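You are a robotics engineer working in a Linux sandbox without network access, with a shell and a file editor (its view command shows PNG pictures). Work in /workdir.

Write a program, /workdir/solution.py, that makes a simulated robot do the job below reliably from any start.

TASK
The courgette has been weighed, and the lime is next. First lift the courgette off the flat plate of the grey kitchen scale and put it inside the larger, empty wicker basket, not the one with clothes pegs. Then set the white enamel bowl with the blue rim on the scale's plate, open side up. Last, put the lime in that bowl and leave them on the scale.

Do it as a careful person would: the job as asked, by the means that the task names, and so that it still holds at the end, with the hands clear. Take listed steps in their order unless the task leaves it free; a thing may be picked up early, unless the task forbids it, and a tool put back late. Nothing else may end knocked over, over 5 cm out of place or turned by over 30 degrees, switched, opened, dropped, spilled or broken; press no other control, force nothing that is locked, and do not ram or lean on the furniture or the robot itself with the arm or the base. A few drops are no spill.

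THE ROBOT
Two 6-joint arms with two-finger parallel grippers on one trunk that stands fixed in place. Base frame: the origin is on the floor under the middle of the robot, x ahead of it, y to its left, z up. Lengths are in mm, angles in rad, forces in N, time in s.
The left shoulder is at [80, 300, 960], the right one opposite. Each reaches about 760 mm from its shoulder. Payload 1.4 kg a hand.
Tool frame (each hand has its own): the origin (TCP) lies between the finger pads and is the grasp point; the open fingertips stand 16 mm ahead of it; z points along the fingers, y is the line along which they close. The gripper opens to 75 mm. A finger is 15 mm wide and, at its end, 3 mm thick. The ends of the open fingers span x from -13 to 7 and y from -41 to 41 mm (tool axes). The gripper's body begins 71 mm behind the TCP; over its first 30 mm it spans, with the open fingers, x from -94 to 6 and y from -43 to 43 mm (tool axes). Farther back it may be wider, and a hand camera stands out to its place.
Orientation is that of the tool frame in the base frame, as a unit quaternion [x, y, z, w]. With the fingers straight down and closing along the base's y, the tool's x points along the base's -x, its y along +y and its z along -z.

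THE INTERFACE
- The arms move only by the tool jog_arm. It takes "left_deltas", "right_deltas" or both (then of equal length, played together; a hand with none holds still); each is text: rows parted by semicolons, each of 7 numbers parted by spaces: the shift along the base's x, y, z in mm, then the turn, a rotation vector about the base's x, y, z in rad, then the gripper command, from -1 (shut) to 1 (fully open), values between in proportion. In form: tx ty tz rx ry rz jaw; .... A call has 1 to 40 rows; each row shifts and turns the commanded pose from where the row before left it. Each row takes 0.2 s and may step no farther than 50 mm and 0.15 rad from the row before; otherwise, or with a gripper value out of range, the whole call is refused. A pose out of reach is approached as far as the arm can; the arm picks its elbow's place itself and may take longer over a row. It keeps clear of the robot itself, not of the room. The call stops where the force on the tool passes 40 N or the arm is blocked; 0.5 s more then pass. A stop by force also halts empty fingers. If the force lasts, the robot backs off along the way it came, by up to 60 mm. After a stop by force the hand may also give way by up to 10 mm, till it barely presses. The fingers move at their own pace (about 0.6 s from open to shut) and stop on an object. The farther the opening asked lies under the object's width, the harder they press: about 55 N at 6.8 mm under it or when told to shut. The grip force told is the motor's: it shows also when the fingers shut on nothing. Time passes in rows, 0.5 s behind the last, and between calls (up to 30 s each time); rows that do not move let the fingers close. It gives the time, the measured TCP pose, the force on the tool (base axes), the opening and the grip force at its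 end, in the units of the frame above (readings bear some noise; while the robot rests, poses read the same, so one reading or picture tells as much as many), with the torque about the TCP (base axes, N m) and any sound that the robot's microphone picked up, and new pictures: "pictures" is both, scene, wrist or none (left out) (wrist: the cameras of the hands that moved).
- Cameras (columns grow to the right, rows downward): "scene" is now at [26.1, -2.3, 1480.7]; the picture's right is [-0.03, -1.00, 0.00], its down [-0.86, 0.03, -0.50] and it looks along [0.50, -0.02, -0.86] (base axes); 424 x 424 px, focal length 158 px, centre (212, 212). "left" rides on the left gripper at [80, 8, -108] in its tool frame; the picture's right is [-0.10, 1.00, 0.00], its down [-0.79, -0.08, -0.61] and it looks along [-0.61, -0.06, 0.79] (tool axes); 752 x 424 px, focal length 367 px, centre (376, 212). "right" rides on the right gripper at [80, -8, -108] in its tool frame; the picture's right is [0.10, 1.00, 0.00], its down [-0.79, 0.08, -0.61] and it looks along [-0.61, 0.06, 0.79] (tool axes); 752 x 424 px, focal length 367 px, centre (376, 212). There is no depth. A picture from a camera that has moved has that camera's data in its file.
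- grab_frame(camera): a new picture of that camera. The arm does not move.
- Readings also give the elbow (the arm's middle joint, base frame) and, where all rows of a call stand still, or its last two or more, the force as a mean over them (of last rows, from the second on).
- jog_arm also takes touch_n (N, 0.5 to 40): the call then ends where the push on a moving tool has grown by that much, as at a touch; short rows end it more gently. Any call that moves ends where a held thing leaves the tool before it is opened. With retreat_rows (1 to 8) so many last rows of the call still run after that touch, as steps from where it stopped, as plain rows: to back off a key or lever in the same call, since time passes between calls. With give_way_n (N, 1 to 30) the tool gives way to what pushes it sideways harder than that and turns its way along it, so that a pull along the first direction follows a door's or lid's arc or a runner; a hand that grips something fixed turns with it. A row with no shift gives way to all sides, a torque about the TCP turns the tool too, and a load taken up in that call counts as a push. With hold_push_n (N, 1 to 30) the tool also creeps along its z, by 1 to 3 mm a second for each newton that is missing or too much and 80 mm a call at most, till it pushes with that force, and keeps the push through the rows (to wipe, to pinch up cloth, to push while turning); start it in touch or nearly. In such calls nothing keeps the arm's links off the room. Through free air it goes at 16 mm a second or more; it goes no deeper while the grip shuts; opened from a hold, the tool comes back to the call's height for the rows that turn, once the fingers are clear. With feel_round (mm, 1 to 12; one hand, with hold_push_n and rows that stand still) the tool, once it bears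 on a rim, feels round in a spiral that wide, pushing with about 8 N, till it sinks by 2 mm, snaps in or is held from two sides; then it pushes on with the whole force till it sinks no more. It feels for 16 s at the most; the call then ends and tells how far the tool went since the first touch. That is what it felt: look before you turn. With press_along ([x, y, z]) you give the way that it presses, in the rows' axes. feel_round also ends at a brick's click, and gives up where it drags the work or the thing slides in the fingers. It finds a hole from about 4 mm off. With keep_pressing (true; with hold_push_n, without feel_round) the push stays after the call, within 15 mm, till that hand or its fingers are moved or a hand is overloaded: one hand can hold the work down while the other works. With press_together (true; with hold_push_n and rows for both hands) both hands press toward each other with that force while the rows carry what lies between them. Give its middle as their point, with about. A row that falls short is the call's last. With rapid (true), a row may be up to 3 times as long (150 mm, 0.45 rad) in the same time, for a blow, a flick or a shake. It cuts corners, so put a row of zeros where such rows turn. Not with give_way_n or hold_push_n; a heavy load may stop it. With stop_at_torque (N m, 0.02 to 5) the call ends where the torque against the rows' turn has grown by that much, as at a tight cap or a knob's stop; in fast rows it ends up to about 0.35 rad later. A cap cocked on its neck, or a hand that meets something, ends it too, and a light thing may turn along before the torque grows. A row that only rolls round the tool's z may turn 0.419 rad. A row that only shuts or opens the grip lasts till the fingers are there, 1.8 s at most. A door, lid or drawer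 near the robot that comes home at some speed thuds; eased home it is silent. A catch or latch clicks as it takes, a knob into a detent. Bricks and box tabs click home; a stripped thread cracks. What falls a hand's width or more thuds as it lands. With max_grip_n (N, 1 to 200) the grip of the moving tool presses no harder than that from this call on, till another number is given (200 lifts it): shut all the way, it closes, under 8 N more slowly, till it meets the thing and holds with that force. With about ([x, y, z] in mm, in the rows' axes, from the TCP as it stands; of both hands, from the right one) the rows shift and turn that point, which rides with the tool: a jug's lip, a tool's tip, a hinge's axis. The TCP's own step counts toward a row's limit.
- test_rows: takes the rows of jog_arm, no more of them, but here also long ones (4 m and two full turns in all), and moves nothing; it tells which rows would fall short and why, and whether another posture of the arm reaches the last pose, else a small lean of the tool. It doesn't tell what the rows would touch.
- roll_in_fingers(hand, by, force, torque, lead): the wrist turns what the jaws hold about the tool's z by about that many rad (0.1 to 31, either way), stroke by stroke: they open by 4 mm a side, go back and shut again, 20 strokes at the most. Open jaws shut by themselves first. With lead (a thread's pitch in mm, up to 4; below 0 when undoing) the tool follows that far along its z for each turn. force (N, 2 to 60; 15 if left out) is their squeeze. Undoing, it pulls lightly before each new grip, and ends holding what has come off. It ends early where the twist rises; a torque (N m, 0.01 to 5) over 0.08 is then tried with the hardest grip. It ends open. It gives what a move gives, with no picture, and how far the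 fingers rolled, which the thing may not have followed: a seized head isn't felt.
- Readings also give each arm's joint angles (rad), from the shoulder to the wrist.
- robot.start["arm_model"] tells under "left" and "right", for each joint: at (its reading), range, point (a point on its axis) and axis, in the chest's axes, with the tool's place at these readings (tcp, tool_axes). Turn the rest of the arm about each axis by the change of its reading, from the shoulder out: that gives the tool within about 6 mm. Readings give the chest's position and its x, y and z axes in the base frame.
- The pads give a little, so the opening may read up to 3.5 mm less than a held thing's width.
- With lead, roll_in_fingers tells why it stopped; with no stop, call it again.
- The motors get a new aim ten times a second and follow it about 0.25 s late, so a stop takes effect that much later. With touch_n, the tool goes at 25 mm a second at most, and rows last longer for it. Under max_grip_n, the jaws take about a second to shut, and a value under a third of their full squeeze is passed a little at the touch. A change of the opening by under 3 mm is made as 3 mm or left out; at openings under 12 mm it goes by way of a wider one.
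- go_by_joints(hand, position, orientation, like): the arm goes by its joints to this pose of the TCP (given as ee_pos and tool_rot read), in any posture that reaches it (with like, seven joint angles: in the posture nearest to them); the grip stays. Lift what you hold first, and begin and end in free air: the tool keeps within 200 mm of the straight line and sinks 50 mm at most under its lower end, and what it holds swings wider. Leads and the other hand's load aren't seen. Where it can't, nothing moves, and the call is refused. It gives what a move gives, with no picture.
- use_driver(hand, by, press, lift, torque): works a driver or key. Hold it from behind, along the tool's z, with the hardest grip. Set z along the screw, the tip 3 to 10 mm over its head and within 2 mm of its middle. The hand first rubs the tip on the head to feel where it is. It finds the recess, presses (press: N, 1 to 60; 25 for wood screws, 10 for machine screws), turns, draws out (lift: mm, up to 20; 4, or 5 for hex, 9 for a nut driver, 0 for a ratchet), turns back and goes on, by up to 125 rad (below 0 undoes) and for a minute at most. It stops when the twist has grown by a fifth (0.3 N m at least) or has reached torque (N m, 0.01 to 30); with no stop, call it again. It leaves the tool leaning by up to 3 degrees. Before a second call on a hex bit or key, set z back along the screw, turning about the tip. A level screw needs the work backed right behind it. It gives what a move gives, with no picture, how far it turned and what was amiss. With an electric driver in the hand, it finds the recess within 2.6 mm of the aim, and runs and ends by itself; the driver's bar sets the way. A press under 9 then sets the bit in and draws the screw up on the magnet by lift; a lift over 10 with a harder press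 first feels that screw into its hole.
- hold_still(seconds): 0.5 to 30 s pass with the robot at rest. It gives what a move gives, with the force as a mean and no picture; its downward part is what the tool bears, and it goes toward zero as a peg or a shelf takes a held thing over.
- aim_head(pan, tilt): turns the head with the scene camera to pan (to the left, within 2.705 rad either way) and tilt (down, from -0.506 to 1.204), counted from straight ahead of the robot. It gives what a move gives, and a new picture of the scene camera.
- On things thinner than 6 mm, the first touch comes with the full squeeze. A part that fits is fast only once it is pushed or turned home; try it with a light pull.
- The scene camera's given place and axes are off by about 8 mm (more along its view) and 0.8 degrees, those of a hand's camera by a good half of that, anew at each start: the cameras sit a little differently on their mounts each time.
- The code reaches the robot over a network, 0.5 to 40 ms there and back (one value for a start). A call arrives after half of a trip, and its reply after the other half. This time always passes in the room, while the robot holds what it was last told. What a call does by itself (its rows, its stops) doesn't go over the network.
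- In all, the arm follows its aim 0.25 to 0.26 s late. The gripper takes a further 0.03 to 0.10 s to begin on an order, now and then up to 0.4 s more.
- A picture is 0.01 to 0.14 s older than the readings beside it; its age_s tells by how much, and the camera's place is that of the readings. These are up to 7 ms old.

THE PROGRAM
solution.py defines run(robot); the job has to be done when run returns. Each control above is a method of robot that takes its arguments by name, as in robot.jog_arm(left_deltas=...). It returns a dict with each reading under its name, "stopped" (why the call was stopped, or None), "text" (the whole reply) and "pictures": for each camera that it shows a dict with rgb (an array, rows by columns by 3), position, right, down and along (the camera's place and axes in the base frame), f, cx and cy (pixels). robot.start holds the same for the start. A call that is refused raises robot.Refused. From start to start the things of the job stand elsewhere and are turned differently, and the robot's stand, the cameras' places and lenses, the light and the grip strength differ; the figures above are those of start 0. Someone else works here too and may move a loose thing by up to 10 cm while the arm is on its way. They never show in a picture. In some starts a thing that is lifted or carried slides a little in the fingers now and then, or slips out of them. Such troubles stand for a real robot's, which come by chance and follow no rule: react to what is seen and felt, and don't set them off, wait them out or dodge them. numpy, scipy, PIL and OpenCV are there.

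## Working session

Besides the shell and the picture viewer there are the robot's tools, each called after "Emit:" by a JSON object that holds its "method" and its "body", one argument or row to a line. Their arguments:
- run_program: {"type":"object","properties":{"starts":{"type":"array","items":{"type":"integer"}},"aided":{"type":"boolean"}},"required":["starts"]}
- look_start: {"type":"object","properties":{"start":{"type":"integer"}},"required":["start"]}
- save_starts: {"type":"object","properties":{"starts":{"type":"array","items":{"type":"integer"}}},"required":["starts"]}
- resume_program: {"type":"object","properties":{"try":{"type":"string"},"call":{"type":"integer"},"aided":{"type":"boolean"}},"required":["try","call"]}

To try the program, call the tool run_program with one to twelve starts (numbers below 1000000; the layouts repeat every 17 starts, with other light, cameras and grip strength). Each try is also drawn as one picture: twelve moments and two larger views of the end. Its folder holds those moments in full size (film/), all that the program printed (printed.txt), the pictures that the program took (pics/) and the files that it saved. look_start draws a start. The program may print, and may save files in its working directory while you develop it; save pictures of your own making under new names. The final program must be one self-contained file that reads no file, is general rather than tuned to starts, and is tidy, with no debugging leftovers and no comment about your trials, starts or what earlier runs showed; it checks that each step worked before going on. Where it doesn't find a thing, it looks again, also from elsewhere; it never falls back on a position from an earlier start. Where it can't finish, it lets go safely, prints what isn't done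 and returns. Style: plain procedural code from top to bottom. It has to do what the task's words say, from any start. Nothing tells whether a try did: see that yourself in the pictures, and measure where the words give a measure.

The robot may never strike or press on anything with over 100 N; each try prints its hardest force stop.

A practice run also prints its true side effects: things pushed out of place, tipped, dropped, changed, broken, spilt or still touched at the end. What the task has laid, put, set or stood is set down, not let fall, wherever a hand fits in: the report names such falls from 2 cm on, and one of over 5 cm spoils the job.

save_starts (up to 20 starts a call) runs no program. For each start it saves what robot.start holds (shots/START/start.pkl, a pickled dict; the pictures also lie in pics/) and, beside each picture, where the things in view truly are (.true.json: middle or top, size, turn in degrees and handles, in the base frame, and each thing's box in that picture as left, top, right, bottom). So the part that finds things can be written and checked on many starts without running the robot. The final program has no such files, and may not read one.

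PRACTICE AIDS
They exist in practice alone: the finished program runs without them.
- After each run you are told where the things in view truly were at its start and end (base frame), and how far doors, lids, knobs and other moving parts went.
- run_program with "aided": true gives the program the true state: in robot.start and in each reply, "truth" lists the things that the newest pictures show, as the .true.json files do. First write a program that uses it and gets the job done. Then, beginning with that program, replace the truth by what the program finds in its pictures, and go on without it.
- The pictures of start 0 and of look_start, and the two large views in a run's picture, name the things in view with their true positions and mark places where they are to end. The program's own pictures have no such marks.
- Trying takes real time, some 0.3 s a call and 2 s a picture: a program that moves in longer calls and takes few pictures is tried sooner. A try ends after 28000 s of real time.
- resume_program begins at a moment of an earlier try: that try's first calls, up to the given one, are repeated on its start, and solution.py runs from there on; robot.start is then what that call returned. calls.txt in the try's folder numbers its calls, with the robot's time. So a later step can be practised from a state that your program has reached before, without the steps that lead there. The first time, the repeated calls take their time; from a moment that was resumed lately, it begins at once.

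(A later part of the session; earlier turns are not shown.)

```bash
cd /workdir; ls; ls src runs; wc -l src/*; cat src/a_head.py src/b_geom.py
```

```text
base.py
feas.py
kin.py
mont.py
ov.py
pics
plan_test.py
reach.py
rect.py
runs
shots
solution.py
src
start0
tab.py
runs:
002_start1
003_start0
004_start0
005_start2
006_start16
007_start12
007_start15
007_start3
007_start9
008_start16

src:
a_head.py
b_geom.py
d_plan.py
dev_log.py
dev_truth.py
e_move.py
f_task.py
   52 src/a_head.py
  148 src/b_geom.py
  151 src/d_plan.py
   42 src/dev_log.py
   10 src/dev_truth.py
  127 src/e_move.py
  168 src/f_task.py
  698 total
"""Courgette from the scale into the big basket, bowl onto the scale, lime into the bowl.

Lengths are in mm. A pose is a pair (position, rotation matrix) in the base frame; most
geometry functions also take whole arrays of poses, so that many candidates are judged at once.
"""
import cv2
import numpy as np
from scipy.ndimage import map_coordinates, maximum_filter1d
from scipy.optimize import least_squares
from scipy.spatial.transform import Rotation

X, Y, Z = np.eye(3)
rad = np.radians

# The room and the things. A thing's origin is its middle and its x axis its length.
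WORKTOP = 925.0
HALF_HEIGHT = {"scale": 9.0, "basket": 40.0, "bowl": 35.5, "lime": 23.0, "courgette": 23.0}
FLOOR = {"scale": 18.0, "basket": 6.0, "bowl": 5.0}     # height of what it carries, over its foot
PLATE = np.array([18.0, 0.0, 9.0])                      # middle of the plate, from the scale's
BOWL_RIM, BOWL_FOOT, BOWL_LEAN = 81.0, 57.0, rad(20)

# The arms: joints are swing, shoulder, elbow, wrist pitch, wrist yaw and roll.
SIDE = {"left": 1, "right": -1}
UPPER_ARM, FOREARM, WRIST, ELBOW_CRANK = 264.0, 252.2, 74.0, 0.2402
TOOL = np.array([44.0, 0.0, 166.2])
FINGERS_DOWN = np.diag([-1.0, 1.0, -1.0])
JOINT_LOW = np.array([-2.5, -1.5, ELBOW_CRANK + 0.25, -1.52, -1.52, -2.04])
JOINT_HIGH = np.array([2.5, 2.0, 3.0, 1.52, 1.52, 2.04])
RAISE = np.array([0.0, -1.0, 0.0, 0.0, 0.0, 0.0])       # the shoulder alone lifts the hand
WIDEST = 75.0

# The hand as balls in the tool frame: (x, z, radius) for a finger, (x, y, z, radius) for the rest.
FINGER = [(4, 14.5, 1.5), (-5, 14.5, 1.5), (4, 0, 3), (-13, 0, 3), (3, -15, 4), (-28, -15, 4),
          (1, -30, 6), (-24, -30, 6), (-48, -30, 6), (-1, -45, 8), (-40, -45, 8), (-72, -45, 8),
          (-3, -58, 10), (-45, -58, 10), (-90, -58, 10)]
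PALM = [(x, y, -80, 12) for x in (-6, -44, -84) for y in (-32, 0, 32)]
MOTOR = [(-44, 0, z, 31) for z in (-110, -140, -170)]
CAMERA = [(84, 0, -113, 21)] + [(x, 0, -114, 8) for x in (58, 42, 26, 10)]
TIPS = 8                                                # so many balls come first as the fingertips

# Handling.
OPENING = {"courgette": 75.0, "bowl": 55.0, "lime": 75.0}
RELEASE = {"courgette": 62.0, "bowl": 30.0, "lime": 68.0}
LOOK_FROM = 75.0                                        # how far from a grasp the hand first looks

GRIP_FORCE = {"courgette": 22.0, "bowl": 35.0, "lime": 18.0}
HELD_WIDTH = {"courgette": (28.0, 54.0), "bowl": (0.8, 16.0), "lime": (34.0, 64.0)}
GOAL = {"courgette": "basket", "bowl": "scale", "lime": "bowl"}
PARKED = np.array([1.3, -0.2, 1.7, 0.9, 0.0, 0.0])      # swung aside, out of the head's view

HEADROOM = 24.0                                         # room kept to everything while travelling


# ---------------------------------------------------------------- geometry

def turn(axis, angle):
    """Rotation matrices about a unit axis."""
    angle = np.asarray(angle, float)[..., None, None]
    cross = np.cross(axis, -np.eye(3))
    return np.eye(3) + np.sin(angle) * cross + (1 - np.cos(angle)) * cross @ cross


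def apply(R, vector):
    return np.einsum("...ij,...j->...i", R, vector)


def placed(pose, points):
    """Points given in the frame of a pose, in the outer frame."""
    return pose[0][..., None, :] + points @ np.swapaxes(pose[1], -1, -2)


def compose(outer, inner):
    return outer[0] + apply(outer[1], inner[0]), outer[1] @ inner[1]


def inverse(pose):
    back = np.swapaxes(pose[1], -1, -2)
    return -apply(back, pose[0]), back


def heading(R):
    return np.arctan2(R[1, 0], R[0, 0])


def combinations(*values):
    return [grid.ravel() for grid in np.meshgrid(*values, indexing="ij")]


def arm_base(hand):
    return np.array([60.0, 300.0 * SIDE[hand], 960.0])


def arm_points(hand, q):
    """Shoulder, elbow, wrist pitch joint and wrist yaw joint at joint angles q."""
    upper = np.pi / 2 - q[..., 1]
    fore = upper + ELBOW_CRANK - q[..., 2]
    last = np.pi / 2 - q[..., 1:4].sum(-1)
    slopes = np.stack([0 * upper, upper, fore, last], -1)[..., None]
    outward = turn(Z, q[..., 0])[..., None, :, 0]
    links = np.array([[20.0], [UPPER_ARM], [FOREARM], [WRIST]])
    return arm_base(hand) + np.cumsum(links * (np.cos(slopes) * outward + np.sin(slopes) * Z), -2)


def tool_at(hand, q):
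    R = (turn(Z, q[..., 0]) @ turn(Y, q[..., 1:4].sum(-1) - np.pi) @ turn(X, q[..., 4])
         @ turn(Z, q[..., 5]) @ FINGERS_DOWN)
    return arm_points(hand, q)[..., 3, :] + R @ TOOL, R


def joints_for(hand, pose):
    """Joint angles for tool poses, and by how many mm those stay inside the arm's limits."""
    p, R = pose
    wrist = p - R @ TOOL - arm_base(hand)
    swing = np.arctan2(wrist[..., 1], wrist[..., 0])
    R = turn(Z, -swing) @ R
    yaw = np.arcsin(np.clip(R[..., 1, 2], -1, 1))
    pitch = np.arctan2(-R[..., 0, 2], -R[..., 2, 2])
    R = turn(Y, -pitch) @ R
    roll = np.arctan2(-R[..., 0, 1], -R[..., 0, 0])
    out = np.hypot(wrist[..., 0], wrist[..., 1]) - 20 + WRIST * np.sin(pitch)
    up = wrist[..., 2] + WRIST * np.cos(pitch)
    span = np.hypot(out, up)
    bend = np.arccos(np.clip((span**2 - UPPER_ARM**2 - FOREARM**2) / (2 * UPPER_ARM * FOREARM), -1, 1))
    shoulder = np.arctan2(out, up) - np.arctan2(FOREARM * np.sin(bend), UPPER_ARM + FOREARM * np.cos(bend))
    elbow = bend + ELBOW_CRANK
    q = np.stack([swing, shoulder, elbow, pitch + np.pi - shoulder - elbow, yaw, roll], -1)
    wrist_room = 300 * (JOINT_HIGH[3:] - abs(q[..., 3:])).min(-1)
    return q, np.minimum(UPPER_ARM + FOREARM - span, wrist_room)


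def hand_balls(opening):
    fingers = [(x, side * (opening / 2 + r), z, r) for x, z, r in FINGER for side in (-1, 1)]
    return np.array(fingers + PALM + MOTOR + CAMERA, float)


def thing_balls(name):
    """A thing that gets carried, as balls in its own frame."""
    if name == "lime":
        return np.array([(-6, 0, 0, 23), (6, 0, 0, 23)], float)
    if name == "courgette":
        return np.array([(x, 0, 0, 22) for x in range(-82, 60, 20)] + [(78, 0, 0, 15), (98, 0, 0, 7)], float)
    return np.array([(r * np.cos(a), r * np.sin(a), z, 3) for a in rad(np.arange(0, 360, 20))
                     for r, z in ((BOWL_FOOT, -32.5), (BOWL_RIM, 32.5))])


def outside_rectangle(points, half_x, half_y, corner):
    """Signed distance in plan from a rectangle with round corners."""
    u, v = abs(points[..., 0]) - half_x + corner, abs(points[..., 1]) - half_y + corner
    return np.hypot(np.maximum(u, 0), np.maximum(v, 0)) + np.minimum(np.maximum(u, v), 0) - corner


def distance_to(name, pose, points):
    """How far points lie from a thing; of a basket or bowl, from its wall."""
    local = (points - pose[0]) @ pose[1]
    x, y, z = np.moveaxis(local, -1, 0)
    if name == "scale":
        side, top = outside_rectangle(local, 110, 85, 15), z - 9
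        return np.hypot(np.maximum(side, 0), np.maximum(top, 0)) + np.minimum(np.maximum(side, top), 0)
    if name == "basket":
        level = np.clip(z, -40, 33)
        side = outside_rectangle(local, 108 + 0.12 * level, 79 + 0.1 * level, 28)
        return np.hypot(side, np.maximum(z - 33, 0)) - 7
    if name == "bowl":
        out, up, flare = np.hypot(x, y) - BOWL_FOOT, z + 33, BOWL_RIM - BOWL_FOOT
        along = np.clip((out * flare + up * 66) / (flare**2 + 66**2), 0, 1)
        return np.hypot(out - along * flare, up - along * 66) - 3
    behind, ahead = (-6, 6) if name == "lime" else (-82, 82)
    return np.sqrt((x - np.clip(x, behind, ahead))**2 + y**2 + z**2) - 23


def gaps(pose, balls, things, ground=WORKTOP):
    """For each ball at each pose, the room left to the things and to the ground."""
    points = placed(pose, balls[:, :3])
    room = points[..., 2] - ground
    for name, where in things.items():
        room = np.minimum(room, distance_to(name, where, points))
    return room - balls[:, 3]


def without(things, *names):
    return {name: pose for name, pose in things.items() if name not in names}


def lies_over(points, name, pose):
    """Whether points lie, in plan, over the scale or within the basket or bowl."""
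    local = (points - pose[0]) @ pose[1]
    if name == "bowl":
        return np.hypot(local[..., 0], local[..., 1]) < BOWL_RIM - 15
    return outside_rectangle(local, *{"scale": (110, 85), "basket": (100, 70)}[name], 20) < 0


def resting_height(name, points, things):
    """Height of a thing's middle if it rests at these places on whatever is there."""
    height = np.full(points.shape[:-1], WORKTOP)
    for carrier in {"courgette": ("scale", "basket"), "bowl": ("scale",), "lime": FLOOR}.get(name, ()):
        if carrier in things:
            floor = things[carrier][0][2] - HALF_HEIGHT[carrier] + FLOOR[carrier]
            height = np.where(lies_over(points, carrier, things[carrier]), floor, height)
    return height + HALF_HEIGHT[name]
```

```bash
cd /workdir; cat src/d_plan.py src/e_move.py
```

```text
# ---------------------------------------------------------------- planning

def shortfall(value, least, enough):
    """A cost that is 0 from `enough` on, 20 at `least` and infinite below it."""
    return np.where(value < least, np.inf, 20 * (np.maximum(enough - value, 0) / (enough - least))**2)


def backed_off(pose, distance):
    return pose[0] - np.asarray(distance)[..., None] * pose[1][..., 2], pose[1]


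def subset(pose, index):
    return pose[0][index], pose[1][index]


def reachable(hand, pose, cost):
    """The candidates that the arm can take, with the cost of coming near its limits added."""
    cost = cost + shortfall(joints_for(hand, pose)[1], 7, 22)
    index = np.flatnonzero(np.isfinite(cost))
    return subset(pose, index), cost[index], index


def grasp_candidates(hand, name, things):
    """Tool poses round a thing, their costs, and the thing's pose once the fingers have shut."""
    middle, axes = things[name]
    if name == "courgette":
        lean, slant, roll, skew, along = combinations(
            rad(np.arange(-42, 43, 3)), rad(np.arange(-55, 56, 5)), rad([90, -90]),
            rad([-14, -7, 0, 7, 14]), [-30, -18, -6, 6, 18])
        shut = turn(Z, skew) @ axes
        R = shut @ turn(X, lean) @ turn(Y, slant) @ turn(Z, roll + np.pi / 2) @ FINGERS_DOWN
        p = middle + along[:, None] * axes[:, 0]
        cost = (lean / rad(10))**2 + (slant / rad(25))**2 + (skew / rad(6))**2 + ((along + 6) / 10)**2
        return (p, R), cost, (p - along[:, None] * shut[..., 0], shut)
    if name == "bowl":
        around, slant, roll, lean = combinations(
            rad(np.arange(0, 360, 10)), rad(np.arange(-55, 56, 5)), rad([90, -90]), BOWL_LEAN + rad([0, 5, 10]))
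        R = turn(Z, around) @ turn(Y, lean) @ turn(X, slant) @ turn(Z, roll) @ FINGERS_DOWN
        p = middle + turn(Z, around) @ [BOWL_RIM - 4.5, 0, HALF_HEIGHT[name] - 15]
        cost = (slant / rad(18))**2 + ((lean - BOWL_LEAN) / rad(3.5))**2
        R_wall = turn(Z, around) @ turn(Y, BOWL_LEAN) @ turn(X, slant) @ turn(Z, roll) @ FINGERS_DOWN
        return (p, R), cost, compose((p, R), compose(inverse((p, R_wall)), things[name]))
    R, tilt = pointing_at(hand, middle, np.arange(-110, 111, 10))
    p = np.tile(middle, (len(R), 1)) + 2 * R[..., 0]
    cost = (R[:, 2, 1] / 0.15)**2 + (tilt / rad(25))**2 + 8 * (R[..., 1] @ axes[:, 0])**2
    return (p, R), cost, (p - 2 * R[..., 0], np.broadcast_to(axes, R.shape))


def pointing_at(hand, target, rolls):
    """Tool orientations that lean from the shoulder's side toward a target, and their tilts."""
    toward = target - arm_base(hand)
    bearing, tilt, roll = combinations(
        np.arctan2(toward[1], toward[0]) + rad(np.arange(-60, 61, 10)), rad(np.arange(0, 66, 3)), rad(rolls))
    return turn(Z, bearing) @ turn(Y, -tilt) @ turn(Z, roll) @ FINGERS_DOWN, tilt


def grasps(hand, name, things):
    """All good grasps of a thing: tool poses, costs and the thing's poses in the tool frame."""
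    pose, cost, shut = grasp_candidates(hand, name, things)
    ground = things[name][0][2] - HALF_HEIGHT[name]
    if name != "bowl":
        # The lower fingertip may come down to the ground, and has to get past the thing's middle.
        tips = gaps(pose, hand_balls(58)[:4], {}, ground).min(-1)
        rise = np.maximum(-tips, 0) / -pose[1][:, 2, 2]
        pose = backed_off(pose, rise)
        cost = cost + shortfall(16 - rise, 3, 14)
    pose, cost, index = reachable(hand, pose, cost)
    balls = hand_balls(OPENING[name])
    for distance in (0, 25, 50, LOOK_FROM):
        on_way = backed_off(pose, distance)
        around = gaps(on_way, balls, without(things, name))
        penalty = (shortfall(joints_for(hand, on_way)[1], 2, 8)
                   + shortfall(around[:, TIPS:].min(-1), 3, 18)
                   + shortfall(gaps(on_way, balls[:TIPS], without(things, name, "scale"), 0).min(-1), 2, 14)
                   + shortfall(gaps(on_way, balls, {name: things[name]}, 0).min(-1), 4, 12))
        cost = cost + penalty / 2
    good = np.argsort(cost)[:np.isfinite(cost).sum()]
    pose = subset(pose, good)
    return pose, cost[good], compose(inverse(pose), subset(shut, index[good]))


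def place_candidates(hand, name, in_hand, things, spot):
    """Tool poses that set a held thing down, and their costs: at its goal, or at a given spot."""
    if name == "courgette":
        # It is longer than the basket's floor, so it goes in across the corners. It may go
        # in with one end low, and then swivels flat between the pads.
        middle, axes = things["basket"]
        across = np.add.outer([-37, -30, -23, 23, 30, 37], [0, 180]).ravel()
        floor = WORKTOP + FLOOR["basket"]
        if spot is not None:
            (middle, axes), across, floor = spot, [0], spot[0][2] - HALF_HEIGHT[name]
        yaw, spin, dip, high, along = combinations(
            rad(across), rad(np.arange(-180, 180, 6)), rad(np.arange(-24, 25, 6)), [0, 8, 15], [0])
        flat = turn(Z, heading(axes) + yaw)
        R = flat @ turn(Y, dip) @ turn(X, spin) @ in_hand[1].T
        tcp = inverse(in_hand)[0]
        p = (middle * [1, 1, 0] + (floor + HALF_HEIGHT[name] + high)[:, None] * Z
             + apply(flat @ turn(X, spin), tcp))
        cost = ((dip / rad(9))**2 + (high / 5)**2 + (R[:, 2, 1] / 0.25)**2
                + (abs(np.sin(yaw)) - 0.5)**2 * 300 * (spot is None))
        return (p, R), np.where(R[:, 2, 2] < -0.3, cost, np.inf)
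    if name == "bowl":
        middle = placed(things["scale"], PLATE[None])[0] + HALF_HEIGHT[name] * Z if spot is None else spot[0]
        yaw, tip, tip_way, near = combinations(
            rad(np.arange(0, 360, 6)), rad([0, 4, 8]), rad(np.arange(0, 360, 45)), [0, 8, 16])
        toward = (arm_base(hand) - middle) * [1, 1, 0]
        centre = middle + np.outer(near, toward / np.linalg.norm(toward)) + np.outer(BOWL_FOOT * np.sin(tip), Z)
        bowl = centre, turn(Z, tip_way) @ turn(X, tip) @ turn(Z, yaw - tip_way)
        return compose(bowl, inverse(in_hand)), (tip / rad(2.5))**2 + (near / 6)**2
    middle = spot[0] if spot is not None else things["bowl"][0] + (FLOOR["bowl"] + HALF_HEIGHT[name] - HALF_HEIGHT["bowl"]) * Z
    R, tilt = pointing_at(hand, middle, [-60, -40, -20, 0, 20, 40, 60])
    index, near, high = combinations(np.arange(len(R)), [-20, -10, 0, 10, 20], [0, 7, 14])
    toward = (arm_base(hand) - middle) * [1, 1, 0]
    p = middle + np.outer(near, toward / np.linalg.norm(toward)) + np.outer(high, Z) - R[index] @ in_hand[0]
    return (p, R[index]), (R[index, 2, 1] / 0.25)**2 + (tilt[index] / rad(30))**2 + (near / 14)**2 + (high / 5)**2


def best_place(hand, name, in_hand, things, spot=None):
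    """The cheapest tool pose for setting a held thing down, as (cost, pose)."""
    pose, cost, _ = reachable(hand, *place_candidates(hand, name, in_hand, things, spot))
    cheap = np.argsort(cost)[:2500]
    pose, cost = subset(pose, cheap), cost[cheap]
    balls, others = hand_balls(RELEASE[name]), without(things, name)
    for above in (0, 25):
        lifted = pose[0] + above * Z, pose[1]
        cost = cost + (shortfall(gaps(lifted, balls[TIPS:], others).min(-1), 0, 16)
                       + shortfall(gaps(lifted, balls[:TIPS], others).min(-1), -2, 6)) / (1 + above / 25)
    if not np.isfinite(cost).any():
        return np.inf, None
    return cost.min(), subset(pose, cost.argmin())


def best_plan(hand, name, things, spot=None):
    """The grasp that is cheapest together with the setting down: (cost, tool pose, thing in hand)."""
    pose, cost, in_hand = grasps(hand, name, things)
    best, tried = (np.inf, None, None), set()
    for i in range(len(cost)):
        held = subset(in_hand, i)
        kind = {"lime": 0,
                "bowl": tuple(np.round(held[1][:, 2] * 20)),
                "courgette": tuple(np.round([*held[1][:, 0] * 20, held[0] @ held[1][:, 0] / 12]))}[name]
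        if cost[i] >= best[0] or len(tried) == 25:
            break
        if kind not in tried:
            tried.add(kind)
            total = cost[i] + best_place(hand, name, held, things, spot)[0]
            if total < best[0]:
                best = total, subset(pose, i), held
    return best


# ---------------------------------------------------------------- moving

def tool_pose(rig, hand):
    reading = rig["reading"]
    return np.array(reading[hand + "_ee_pos"]), Rotation.from_quat(reading[hand + "_tool_rot"]).as_matrix()


def joints_now(rig, hand):
    return joints_for(hand, tool_pose(rig, hand))[0]


def opening_now(rig, hand):
    return rig["reading"][hand + "_opening"]


def jog(rig, hand, corners, step=35.0, **options):
    """Go through the given joint angles in rows of at most `step` mm. False if it was cut short."""
    corners = np.vstack([rig["aim"][hand], np.clip(corners, JOINT_LOW, JOINT_HIGH)])
    fine = np.linspace(corners[:-1], corners[1:], 20, axis=1).reshape(-1, 6)
    p, R = tool_at(hand, fine)
    turned = Rotation.from_matrix(R[1:] @ np.swapaxes(R[:-1], 1, 2)).magnitude()
    rows = np.maximum(np.linalg.norm(np.diff(p, axis=0), axis=1) / step, turned / min(step / 220, 0.13))
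    rows = np.r_[0, np.cumsum(rows + 1e-9)]
    pace = np.ones(int(np.ceil(rows[-1])) + 1)
    pace[[0, -1]] = 0.5
    marks = np.r_[0, np.cumsum(pace)] * rows[-1] / pace.sum()
    path = np.stack([np.interp(marks, rows, joint) for joint in fine.T], -1)
    p, R = tool_at(hand, path)
    deltas = np.c_[np.diff(p, axis=0), Rotation.from_matrix(R[1:] @ np.swapaxes(R[:-1], 1, 2)).as_rotvec()]
    rig["aim"][hand] = path[-1]
    if not send_rows(rig, hand, deltas, **options):
        rig["aim"][hand] = joints_now(rig, hand)
        return False
    return True


def send_rows(rig, hand, deltas, **options):
    jaw = 2 * rig["opening"][hand] / WIDEST - 1
    rows = [" ".join(f"{value:.5f}" for value in (*delta, jaw)) for delta in deltas]
    for first in range(0, len(rows), 40):
        reading = rig["robot"].jog_arm(**{hand + "_deltas": ";".join(rows[first:first + 40])}, **options)
        rig["reading"] = reading
        if reading["stopped"] or "out of reach" in reading["text"]:
            return False
    return True


def set_fingers(rig, hand, opening, **options):
    rig["opening"][hand] = opening
    send_rows(rig, hand, np.zeros((3, 6)), **options)


def settle(rig, hand, q, tolerance=2.5):
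    """The soft joints rest off their aim: shift the aim until the tool reads where it should."""
    for _ in range(3):
        if np.linalg.norm(tool_pose(rig, hand)[0] - tool_at(hand, q)[0]) < tolerance:
            break
        trim = np.clip(rig["aim"][hand] - joints_now(rig, hand), -0.05, 0.05)
        if not jog(rig, hand, [q + trim], 10):
            break


def travel(rig, hand, goal, things, load=None, stay_over=False):
    """Go to the goal's joint angles, raised on the way just enough to clear everything."""
    balls = hand_balls(max(opening_now(rig, hand), rig["opening"][hand]))
    if load is not None:
        balls = np.vstack([balls, load])
    start = joints_now(rig, hand)
    length = np.linalg.norm(tool_at(hand, goal)[0] - tool_at(hand, start)[0]) + 150 * abs(goal - start).max()
    path = np.linspace(start, goal, 2 + int(length / 20))
    levels = np.arange(0, 0.6, 0.015)
    tight = gaps(tool_at(hand, path[:, None] + levels[:, None] * RAISE), balls, things).min(-1) < HEADROOM
    lift = maximum_filter1d((tight * (levels + levels[1])).max(-1), 5)
    corners = path + lift[:, None] * RAISE
    if not stay_over:
        corners = np.vstack([corners, goal])
    return jog(rig, hand, corners, 40 if load is None else 25), corners[-1]


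def slide(rig, hand, pose, step=12.0):
    """Move the tool straight to a pose nearby, keeping the present trim of the joints."""
    here = joints_now(rig, hand)
    trim = np.clip(rig["aim"][hand] - here, -0.05, 0.05)
    line = np.linspace(tool_pose(rig, hand)[0], pose[0], 5)[1:]
    return jog(rig, hand, joints_for(hand, (line, np.tile(pose[1], (4, 1, 1))))[0] + trim, step)


def lift(rig, hand, height, step=10.0):
    """Raise (or lower) the hand by the shoulder alone."""
    lever = np.linalg.norm((tool_pose(rig, hand)[0] - arm_base(hand))[:2]) - 20
    return jog(rig, hand, [rig["aim"][hand] + RAISE * height / lever], step)


def sag(rig, hand):
    """How far the tool reads under its aim; it falls when the hand bears on something."""
    return tool_at(hand, rig["aim"][hand])[0][2] - tool_pose(rig, hand)[0][2]


def park(rig, hand, things, load=None):
    goal = PARKED * [SIDE[hand], 1, 1, 1, 1, 1]
    for _ in range(3):
        if travel(rig, hand, goal, things, load)[0]:
            break
    if load is None:
        # An absolute move, so that the aim kept here is the robot's own again.
        p, R = tool_at(hand, goal)
        try:
            rig["reading"] = rig["robot"].go_by_joints(
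                hand=hand, position=p.tolist(), orientation=Rotation.from_matrix(R).as_quat().tolist())
            rig["aim"][hand] = goal
        except rig["robot"].Refused:
            pass


def clear_view(rig):
    """Bring both hands up from where they start, in front of the worktop, and swing them aside."""
    for hand in SIDE:
        p, R = tool_pose(rig, hand)
        inward = (arm_base(hand) - p) * [1, 1, 0]
        if p[2] < WORKTOP + 60:
            back = p + 30 * inward / np.linalg.norm(inward)
            up = np.array([*back[:2], WORKTOP + 80])
            jog(rig, hand, [joints_for(hand, (point, R))[0] for point in (back, up)])
        jog(rig, hand, [rig["aim"][hand] + 0.25 * RAISE])
        park(rig, hand, {})
```

```bash
cd /workdir; cat src/f_task.py src/dev_log.py src/dev_truth.py; cat mont.py ov.py plan_test.py
```

```text
# ---------------------------------------------------------------- picking and placing

def as_read(pose, offset):
    """A pose in the room as the arm has to read it, given by how much it reads too high."""
    return pose[0] + offset * Z, pose[1]


def holds(rig, hand, name):
    low, high = HELD_WIDTH[name]
    return low < opening_now(rig, hand) < high


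def pick(rig, hand, name, things, grasp, spot):
    """Look, close in and grip. Gives the thing's pose in the hand, or None."""
    rig["opening"][hand] = OPENING[name]
    for _ in range(4):
        view = joints_for(hand, as_read(backed_off(grasp, LOOK_FROM), rig["offset"][hand]))[0]
        if not travel(rig, hand, view, things)[0]:
            return None
        before = things[name]
        if not look_closely(rig, hand, name, things):
            return None
        grasp = follow(hand, name, grasp, before, things, spot)
        if grasp is None:
            return None
        target = as_read(grasp, rig["offset"][hand])
        p, R = tool_pose(rig, hand)
        if np.linalg.norm(backed_off(target, LOOK_FROM)[0] - p) > 30 or np.trace(R.T @ grasp[1]) < 2.93:
            continue
        near = backed_off(target, 42)
        if not slide(rig, hand, near):
            return None
        settle(rig, hand, joints_for(hand, near)[0])
        before = things[name]
        if not look_closely(rig, hand, name, things):
            return None
        if np.linalg.norm(things[name][0] - before[0]) < 12:
            break
        slide(rig, hand, backed_off(target, LOOK_FROM))
        grasp = follow(hand, name, grasp, before, things, spot)
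        if grasp is None:
            return None
    else:
        return None
    target = as_read((grasp[0] + things[name][0] - before[0], grasp[1]), rig["offset"][hand])
    slide(rig, hand, backed_off(target, -2), 10)
    short = (target[0] - tool_pose(rig, hand)[0]) @ target[1][:, 2]
    if 3 < short < 22:
        jog(rig, hand, [rig["aim"][hand] + joints_for(hand, backed_off(target, -min(short, 7)))[0]
                        - joints_for(hand, target)[0]], 8)
    if short < 22:
        set_fingers(rig, hand, 0, max_grip_n=GRIP_FORCE[name])
        if holds(rig, hand, name):
            in_hand = compose(inverse(tool_pose(rig, hand)), as_read(things[name], rig["offset"][hand]))
            lift(rig, hand, 22 - min(sag(rig, hand), 0), 8)
            if holds(rig, hand, name):
                return in_hand
    let_go(rig, hand, name)
    return None


def follow(hand, name, grasp, before, things, spot):
    """Keep the grasp if the thing was found about where it was thought, else plan anew."""
    shift = things[name][0] - before[0]
    pose, cost, _ = grasps(hand, name, things)
    if len(cost):
        change = (np.linalg.norm(pose[0] - grasp[0] - shift, axis=1) / 10
                  + Rotation.from_matrix(pose[1] @ grasp[1].T).magnitude() / rad(4))
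        best = np.argmin(change + cost / 4)
        if np.linalg.norm(shift) < 30 and change[best] < 4:
            return subset(pose, best)
    return best_plan(hand, name, things, spot)[1]


def let_go(rig, hand, name):
    """Take the push off the hand, open it and draw it out along the fingers."""
    pressed = min(sag(rig, hand) + 5, 0)
    if pressed < -3:
        lift(rig, hand, -pressed)
    set_fingers(rig, hand, min(max(RELEASE[name], opening_now(rig, hand) + 16), WIDEST))
    p, R = tool_pose(rig, hand)
    slide(rig, hand, (p - 25 * R[:, 2] + 12 * Z, R))


def lower(rig, hand, name, target, others):
    """Lower the held thing until it bears on its support. False if it is held up too high."""
    q = joints_for(hand, target)[0]
    lever = np.linalg.norm((target[0] - arm_base(hand))[:2]) - 20
    depths = np.arange(0, 24, 2.0)
    lowered = as_read(tool_at(hand, q - np.outer(depths / lever, RAISE)), -rig["offset"][hand])
    free = np.cumprod(gaps(lowered, hand_balls(opening_now(rig, hand))[TIPS:], others).min(-1) > 4)
    deepest = max(depths[free > 0], default=0)
    lift(rig, hand, -max(tool_pose(rig, hand)[0][2] - target[0][2] - 45, 12), 12)
    free_sag = sag(rig, hand)
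    for _ in range(16):
        height = tool_pose(rig, hand)[0][2] - target[0][2]
        pressed = free_sag - sag(rig, hand)
        if not holds(rig, hand, name) or height < 2 - deepest or pressed > (11 if height < 8 else 22):
            break
        lift(rig, hand, -min(max(height - 4, 7), height + deepest), 7)
    return height < 20


def put(rig, hand, name, things, in_hand, spot):
    """Carry the held thing to its goal, or to a spot, look again there and set it down."""
    others = without(things, name)
    for _ in range(5):
        target = best_place(hand, name, in_hand, others, spot)[1]
        if target is None or not holds(rig, hand, name):
            return False
        balls = thing_balls(name)
        load = np.c_[placed(in_hand, balls[:, :3]), balls[:, 3]]
        arrived, over = travel(rig, hand, joints_for(hand, as_read(target, rig["offset"][hand]))[0], others, load, True)
        if not arrived:
            continue
        if spot is None and not look_closely(rig, hand, GOAL[name], others, (name, in_hand)):
            park(rig, hand, others, load)
            others.update(survey(rig, others, skip=name))
            continue
        in_hand = look_in_hand(rig, hand, name, in_hand)
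        better = best_place(hand, name, in_hand, others, spot)[1]
        if better is None or np.linalg.norm(better[0] - target[0]) > 35 or np.trace(better[1].T @ target[1]) < 2.85:
            continue
        target = as_read(better, rig["offset"][hand])
        load = np.c_[placed(in_hand, balls[:, :3]), balls[:, 3]]
        arrived, over = travel(rig, hand, joints_for(hand, target)[0], others, load, True)
        settle(rig, hand, over, 4)
        if lower(rig, hand, name, target, others):
            things.update(others)
            things[name] = as_read(compose(tool_pose(rig, hand), in_hand), -rig["offset"][hand])
            let_go(rig, hand, name)
            return True
        lift(rig, hand, 50)
    return False


def is_done(name, things):
    middle, goal = things[name][0], things[GOAL[name]]
    if name == "bowl":
        return np.linalg.norm((middle - placed(goal, PLATE[None])[0])[:2]) < 32
    return bool(lies_over(middle, GOAL[name], goal))


def move_thing(rig, name, things):
    plans = [(*best_plan(hand, name, things), hand) for hand in SIDE]
    cost, grasp, _, hand = min(plans, key=lambda plan: plan[0])
    if grasp is None:
        return
    in_hand = pick(rig, hand, name, things, grasp, None)
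    if in_hand is not None:
        put(rig, hand, name, things, in_hand, None)
    park(rig, hand, things)


def run(robot):
    rig = {"robot": robot, "reading": robot.start, "opening": dict.fromkeys(SIDE, WIDEST),
           "offset": dict.fromkeys(SIDE, 0.0)}
    rig["aim"] = {hand: joints_now(rig, hand) for hand in SIDE}
    clear_view(rig)
    things = {}
    for _ in range(6):
        things = survey(rig, things)
        left_to_do = [name for name in GOAL if not is_done(name, things)]
        if not left_to_do:
            break
        move_thing(rig, left_to_do[0], things)
    print(left_to_do)

# ---------------------------------------------------------------- DEV
import pickle, traceback
np.set_printoptions(precision=1,suppress=True,linewidth=170)
NAMES={'courgette':'courgette','mending basket':'basket','enamel bowl':'bowl','lime':'lime','kitchen scale':'scale'}
LOG=[]; TXT=[]; TRUE={}
def say(*a): TXT.append(' '.join(str(x) for x in a))
def note_truth(r):
    for x in r.get('truth',[]):
        if x['name'] in NAMES: TRUE[NAMES[x['name']]]=x
def true_pose(n):
    x=TRUE[n]; return np.array(x['centre']),turn(Z,rad(x['yaw']+90*(n=='scale')))
def tstr(*ns): return ' '.join('%s%s y%d t%d'%(n[:2],[int(v) for v in TRUE[n]['centre']],TRUE[n]['yaw'],TRUE[n]['tilt']) for n in ns if n in TRUE)
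CUR={'name':None}
def wrap(fn,pre=None,post=None):
    f=globals()[fn]
    def g(*a,**k):
        if pre: pre(*a,**k)
        r=f(*a,**k)
        if post: post(r,*a,**k)
        return r
    globals()[fn]=g
def _sent(ok,rig,hand,deltas,**k):
    import sys
    r=rig['reading']; note_truth(r); p,R=tool_pose(rig,hand); f=sys._getframe(2); n=[]
    while f and len(n)<3:
        if f.f_code.co_name not in('g','jog','send_rows'): n.append(f.f_code.co_name)
        f=f.f_back
    say('%5.1f'%r['time'],hand[0],'<'.join(n[:2]),len(deltas),p,'lag',p-tool_at(hand,rig['aim'][hand])[0],'op',r[hand+'_opening'],'%.0f'%r[hand+'_gripper_force'],tstr(CUR['name']),'' if ok else 'STOP '+str(r['stopped'])[:90]+str([v for a,v in r.items() if 'out of' in a]))
wrap('send_rows',post=_sent)
def _mv(rig,name,things,*a): CUR['name']=name; say('=== move',name,{n:v[0].round().tolist() for n,v in things.items()}); say('    true',tstr(*TRUE))
wrap('move_thing',pre=_mv)
def desc(R): return 'tilt %2.0f lean %3.0f slant %3.0f'%(np.degrees(np.arccos(-R[2,2])),np.degrees(np.arcsin(R[2,1])),np.degrees(np.arctan2(-R[2,0],-R[2,2])))
wrap('best_plan',post=lambda r,hand,name,*a:say('  plan',hand,name,'%.1f'%r[0],*((r[1][0],desc(r[1][1])) if r[1] else ())))
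wrap('follow',post=lambda r,*a:say('  follow',*((r[0],desc(r[1])) if r else (None,))))
wrap('lower',pre=lambda rig,hand,name,t,*a:say('  lower to',t[0],desc(t[1])),post=lambda r,*a:say('  lowered',r,tstr(*TRUE)))
_run=run
def run(robot):
    note_truth(robot.start)
    try: _run(robot)
    except Exception: say(traceback.format_exc()); print('CRASH',traceback.format_exc()[-400:])
    open('log.txt','w').write('\n'.join(TXT)+'\n'); pickle.dump(LOG,open('log.pkl','wb'))
def survey(rig,things,skip=None):
    r=rig['robot'].aim_head(pan=0,tilt=.75); rig['reading']=r; note_truth(r)
    LOG.append(dict(kind='survey',pic=r['pictures']['scene'],true=dict(TRUE),reading={k:v for k,v in r.items() if k!='pictures'}))
    return {n:true_pose(n) for n in TRUE if n!=skip}
def look_closely(rig,hand,name,things,held=None):
    r=rig['robot'].grab_frame(camera=hand); note_truth(r)
    LOG.append(dict(kind='close',name=name,hand=hand,held=held,pic=r['pictures'][hand],true=dict(TRUE),reading={k:v for k,v in rig['reading'].items() if k!='pictures'}))
    say('  look',name,true_pose(name)[0]-things[name][0])
    things[name]=true_pose(name); return True
def look_in_hand(rig,hand,name,in_hand): return in_hand
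import sys,cv2,numpy as np
# usage: mont.py out cols scale files...
out,cols,sc=sys.argv[1],int(sys.argv[2]),float(sys.argv[3]); ims=[]
for f in sys.argv[4:]:
    im=cv2.imread(f); im=cv2.resize(im,None,fx=sc,fy=sc,interpolation=cv2.INTER_AREA if sc<1 else cv2.INTER_CUBIC)
    cv2.putText(im,'/'.join(f.split('/')[-3::2])[:-4],(3,14),0,.45,(0,255,255),1); ims.append(im)
H=max(i.shape[0] for i in ims);W=max(i.shape[1] for i in ims)
ims=[cv2.copyMakeBorder(i,0,H-i.shape[0],0,W-i.shape[1],0) for i in ims]
while len(ims)%cols: ims.append(ims[0]*0)
cv2.imwrite(out,np.vstack([np.hstack(ims[i:i+cols]) for i in range(0,len(ims),cols)]))
import pickle,sys,cv2,numpy as np
def proj(pic,P):
    d=np.asarray(P,float)-pic['position']; z=d@pic['along']
    return np.stack([pic['cx']+pic['f']*(d@pic['right'])/z,pic['cy']+pic['f']*(d@pic['down'])/z],-1),z
def draw(im,pic,P,col=(0,0,255)):
    uv,z=proj(pic,P)
    for a,b,za,zb in zip(uv,uv[1:],z,z[1:]):
        if min(za,zb)>20: cv2.line(im,tuple((a*16-8).astype(int)),tuple((b*16-8).astype(int)),col,1,cv2.LINE_AA,4)
def overlay(pic,truth):
    im=pic['rgb'][:,:,::-1].copy(); t=np.linspace(0,2*np.pi,41)
    for x in truth:
        if x['name'] not in('courgette','lime','enamel bowl','mending basket','kitchen scale'): continue
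        c=np.array(x['centre']); s=np.array(x['size'])/2; y=np.radians(x['yaw']); R=np.array([[np.cos(y),-np.sin(y),0],[np.sin(y),np.cos(y),0],[0,0,1]])
        u=np.c_[np.cos(t),np.sin(t),0*t]
        if x['name']=='enamel bowl': u[:,2]=1
        elif x['name']!='lime':
            u[:,:2]/=np.abs(u[:,:2]).max(1)[:,None]; u[:,2]=x['name']!='courgette'
        draw(im,pic,c+(u*s)@R.T)
    return im
if __name__=='__main__':
    L=pickle.load(open(sys.argv[1]+'/log.pkl','rb')); ims=[]
    for tag,r in L:
        for c,p in r['pictures'].items():
            if c!='scene': ims.append(overlay(p,r['truth'])[::-1,::-1])
    ims=[ims[int(i)] for i in sys.argv[2:]]
    cv2.imwrite('pics/m.png',np.vstack([np.hstack(ims[i:i+2]) for i in range(0,len(ims),2)]))
import json,time,sys
exec(''.join(open(f'src/{n}.py').read() for n in('a_head','b_geom','d_plan')))
np.set_printoptions(precision=0,suppress=True,linewidth=170)
NAMES={'courgette':'courgette','mending basket':'basket','enamel bowl':'bowl','lime':'lime','kitchen scale':'scale'}
def from_truth(tr):
    return {NAMES[x['name']]:(np.array(x['centre']),turn(Z,rad(x['yaw']+90*(x['name']=='kitchen scale')))) for x in tr if x['name'] in NAMES}
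def truth(s): return from_truth(json.load(open(f'shots/{s}/pics/000_scene.true.json'))['things'])
def desc(R): return 'tilt %2.0f lean %3.0f slant %3.0f'%(np.degrees(np.arccos(-R[2,2])),np.degrees(np.arcsin(R[2,1])),np.degrees(np.arctan2(-R[2,0],-R[2,2])))
if __name__=='__main__':
  for name in sys.argv[1:]:
    for s in range(17):
        T=truth(s)
        if name!='courgette': T['courgette']=(T['basket'][0]-11*Z,T['basket'][1])
        if name=='lime': T['bowl']=(T['scale'][0]+PLATE+35.5*Z,np.eye(3))
        out=''
        for h in {'courgette':['right'],'bowl':['left'],'lime':['left','right']}[name]:
            t=time.time(); c,g,ih=best_plan(h,name,T)
            out+=' %s %5.1f '%(h,c)
            if g is not None:
                c2,p=best_place(h,name,ih,T)
                out+='| %4.1f %s %s | %4.1f %s z%4.0f %.1fs'%(c-c2,desc(g[1]),ih[0] if name=='courgette' else '',c2,desc(p[1]),p[0][2],time.time()-t)
        print(name[:4],s,out)
```

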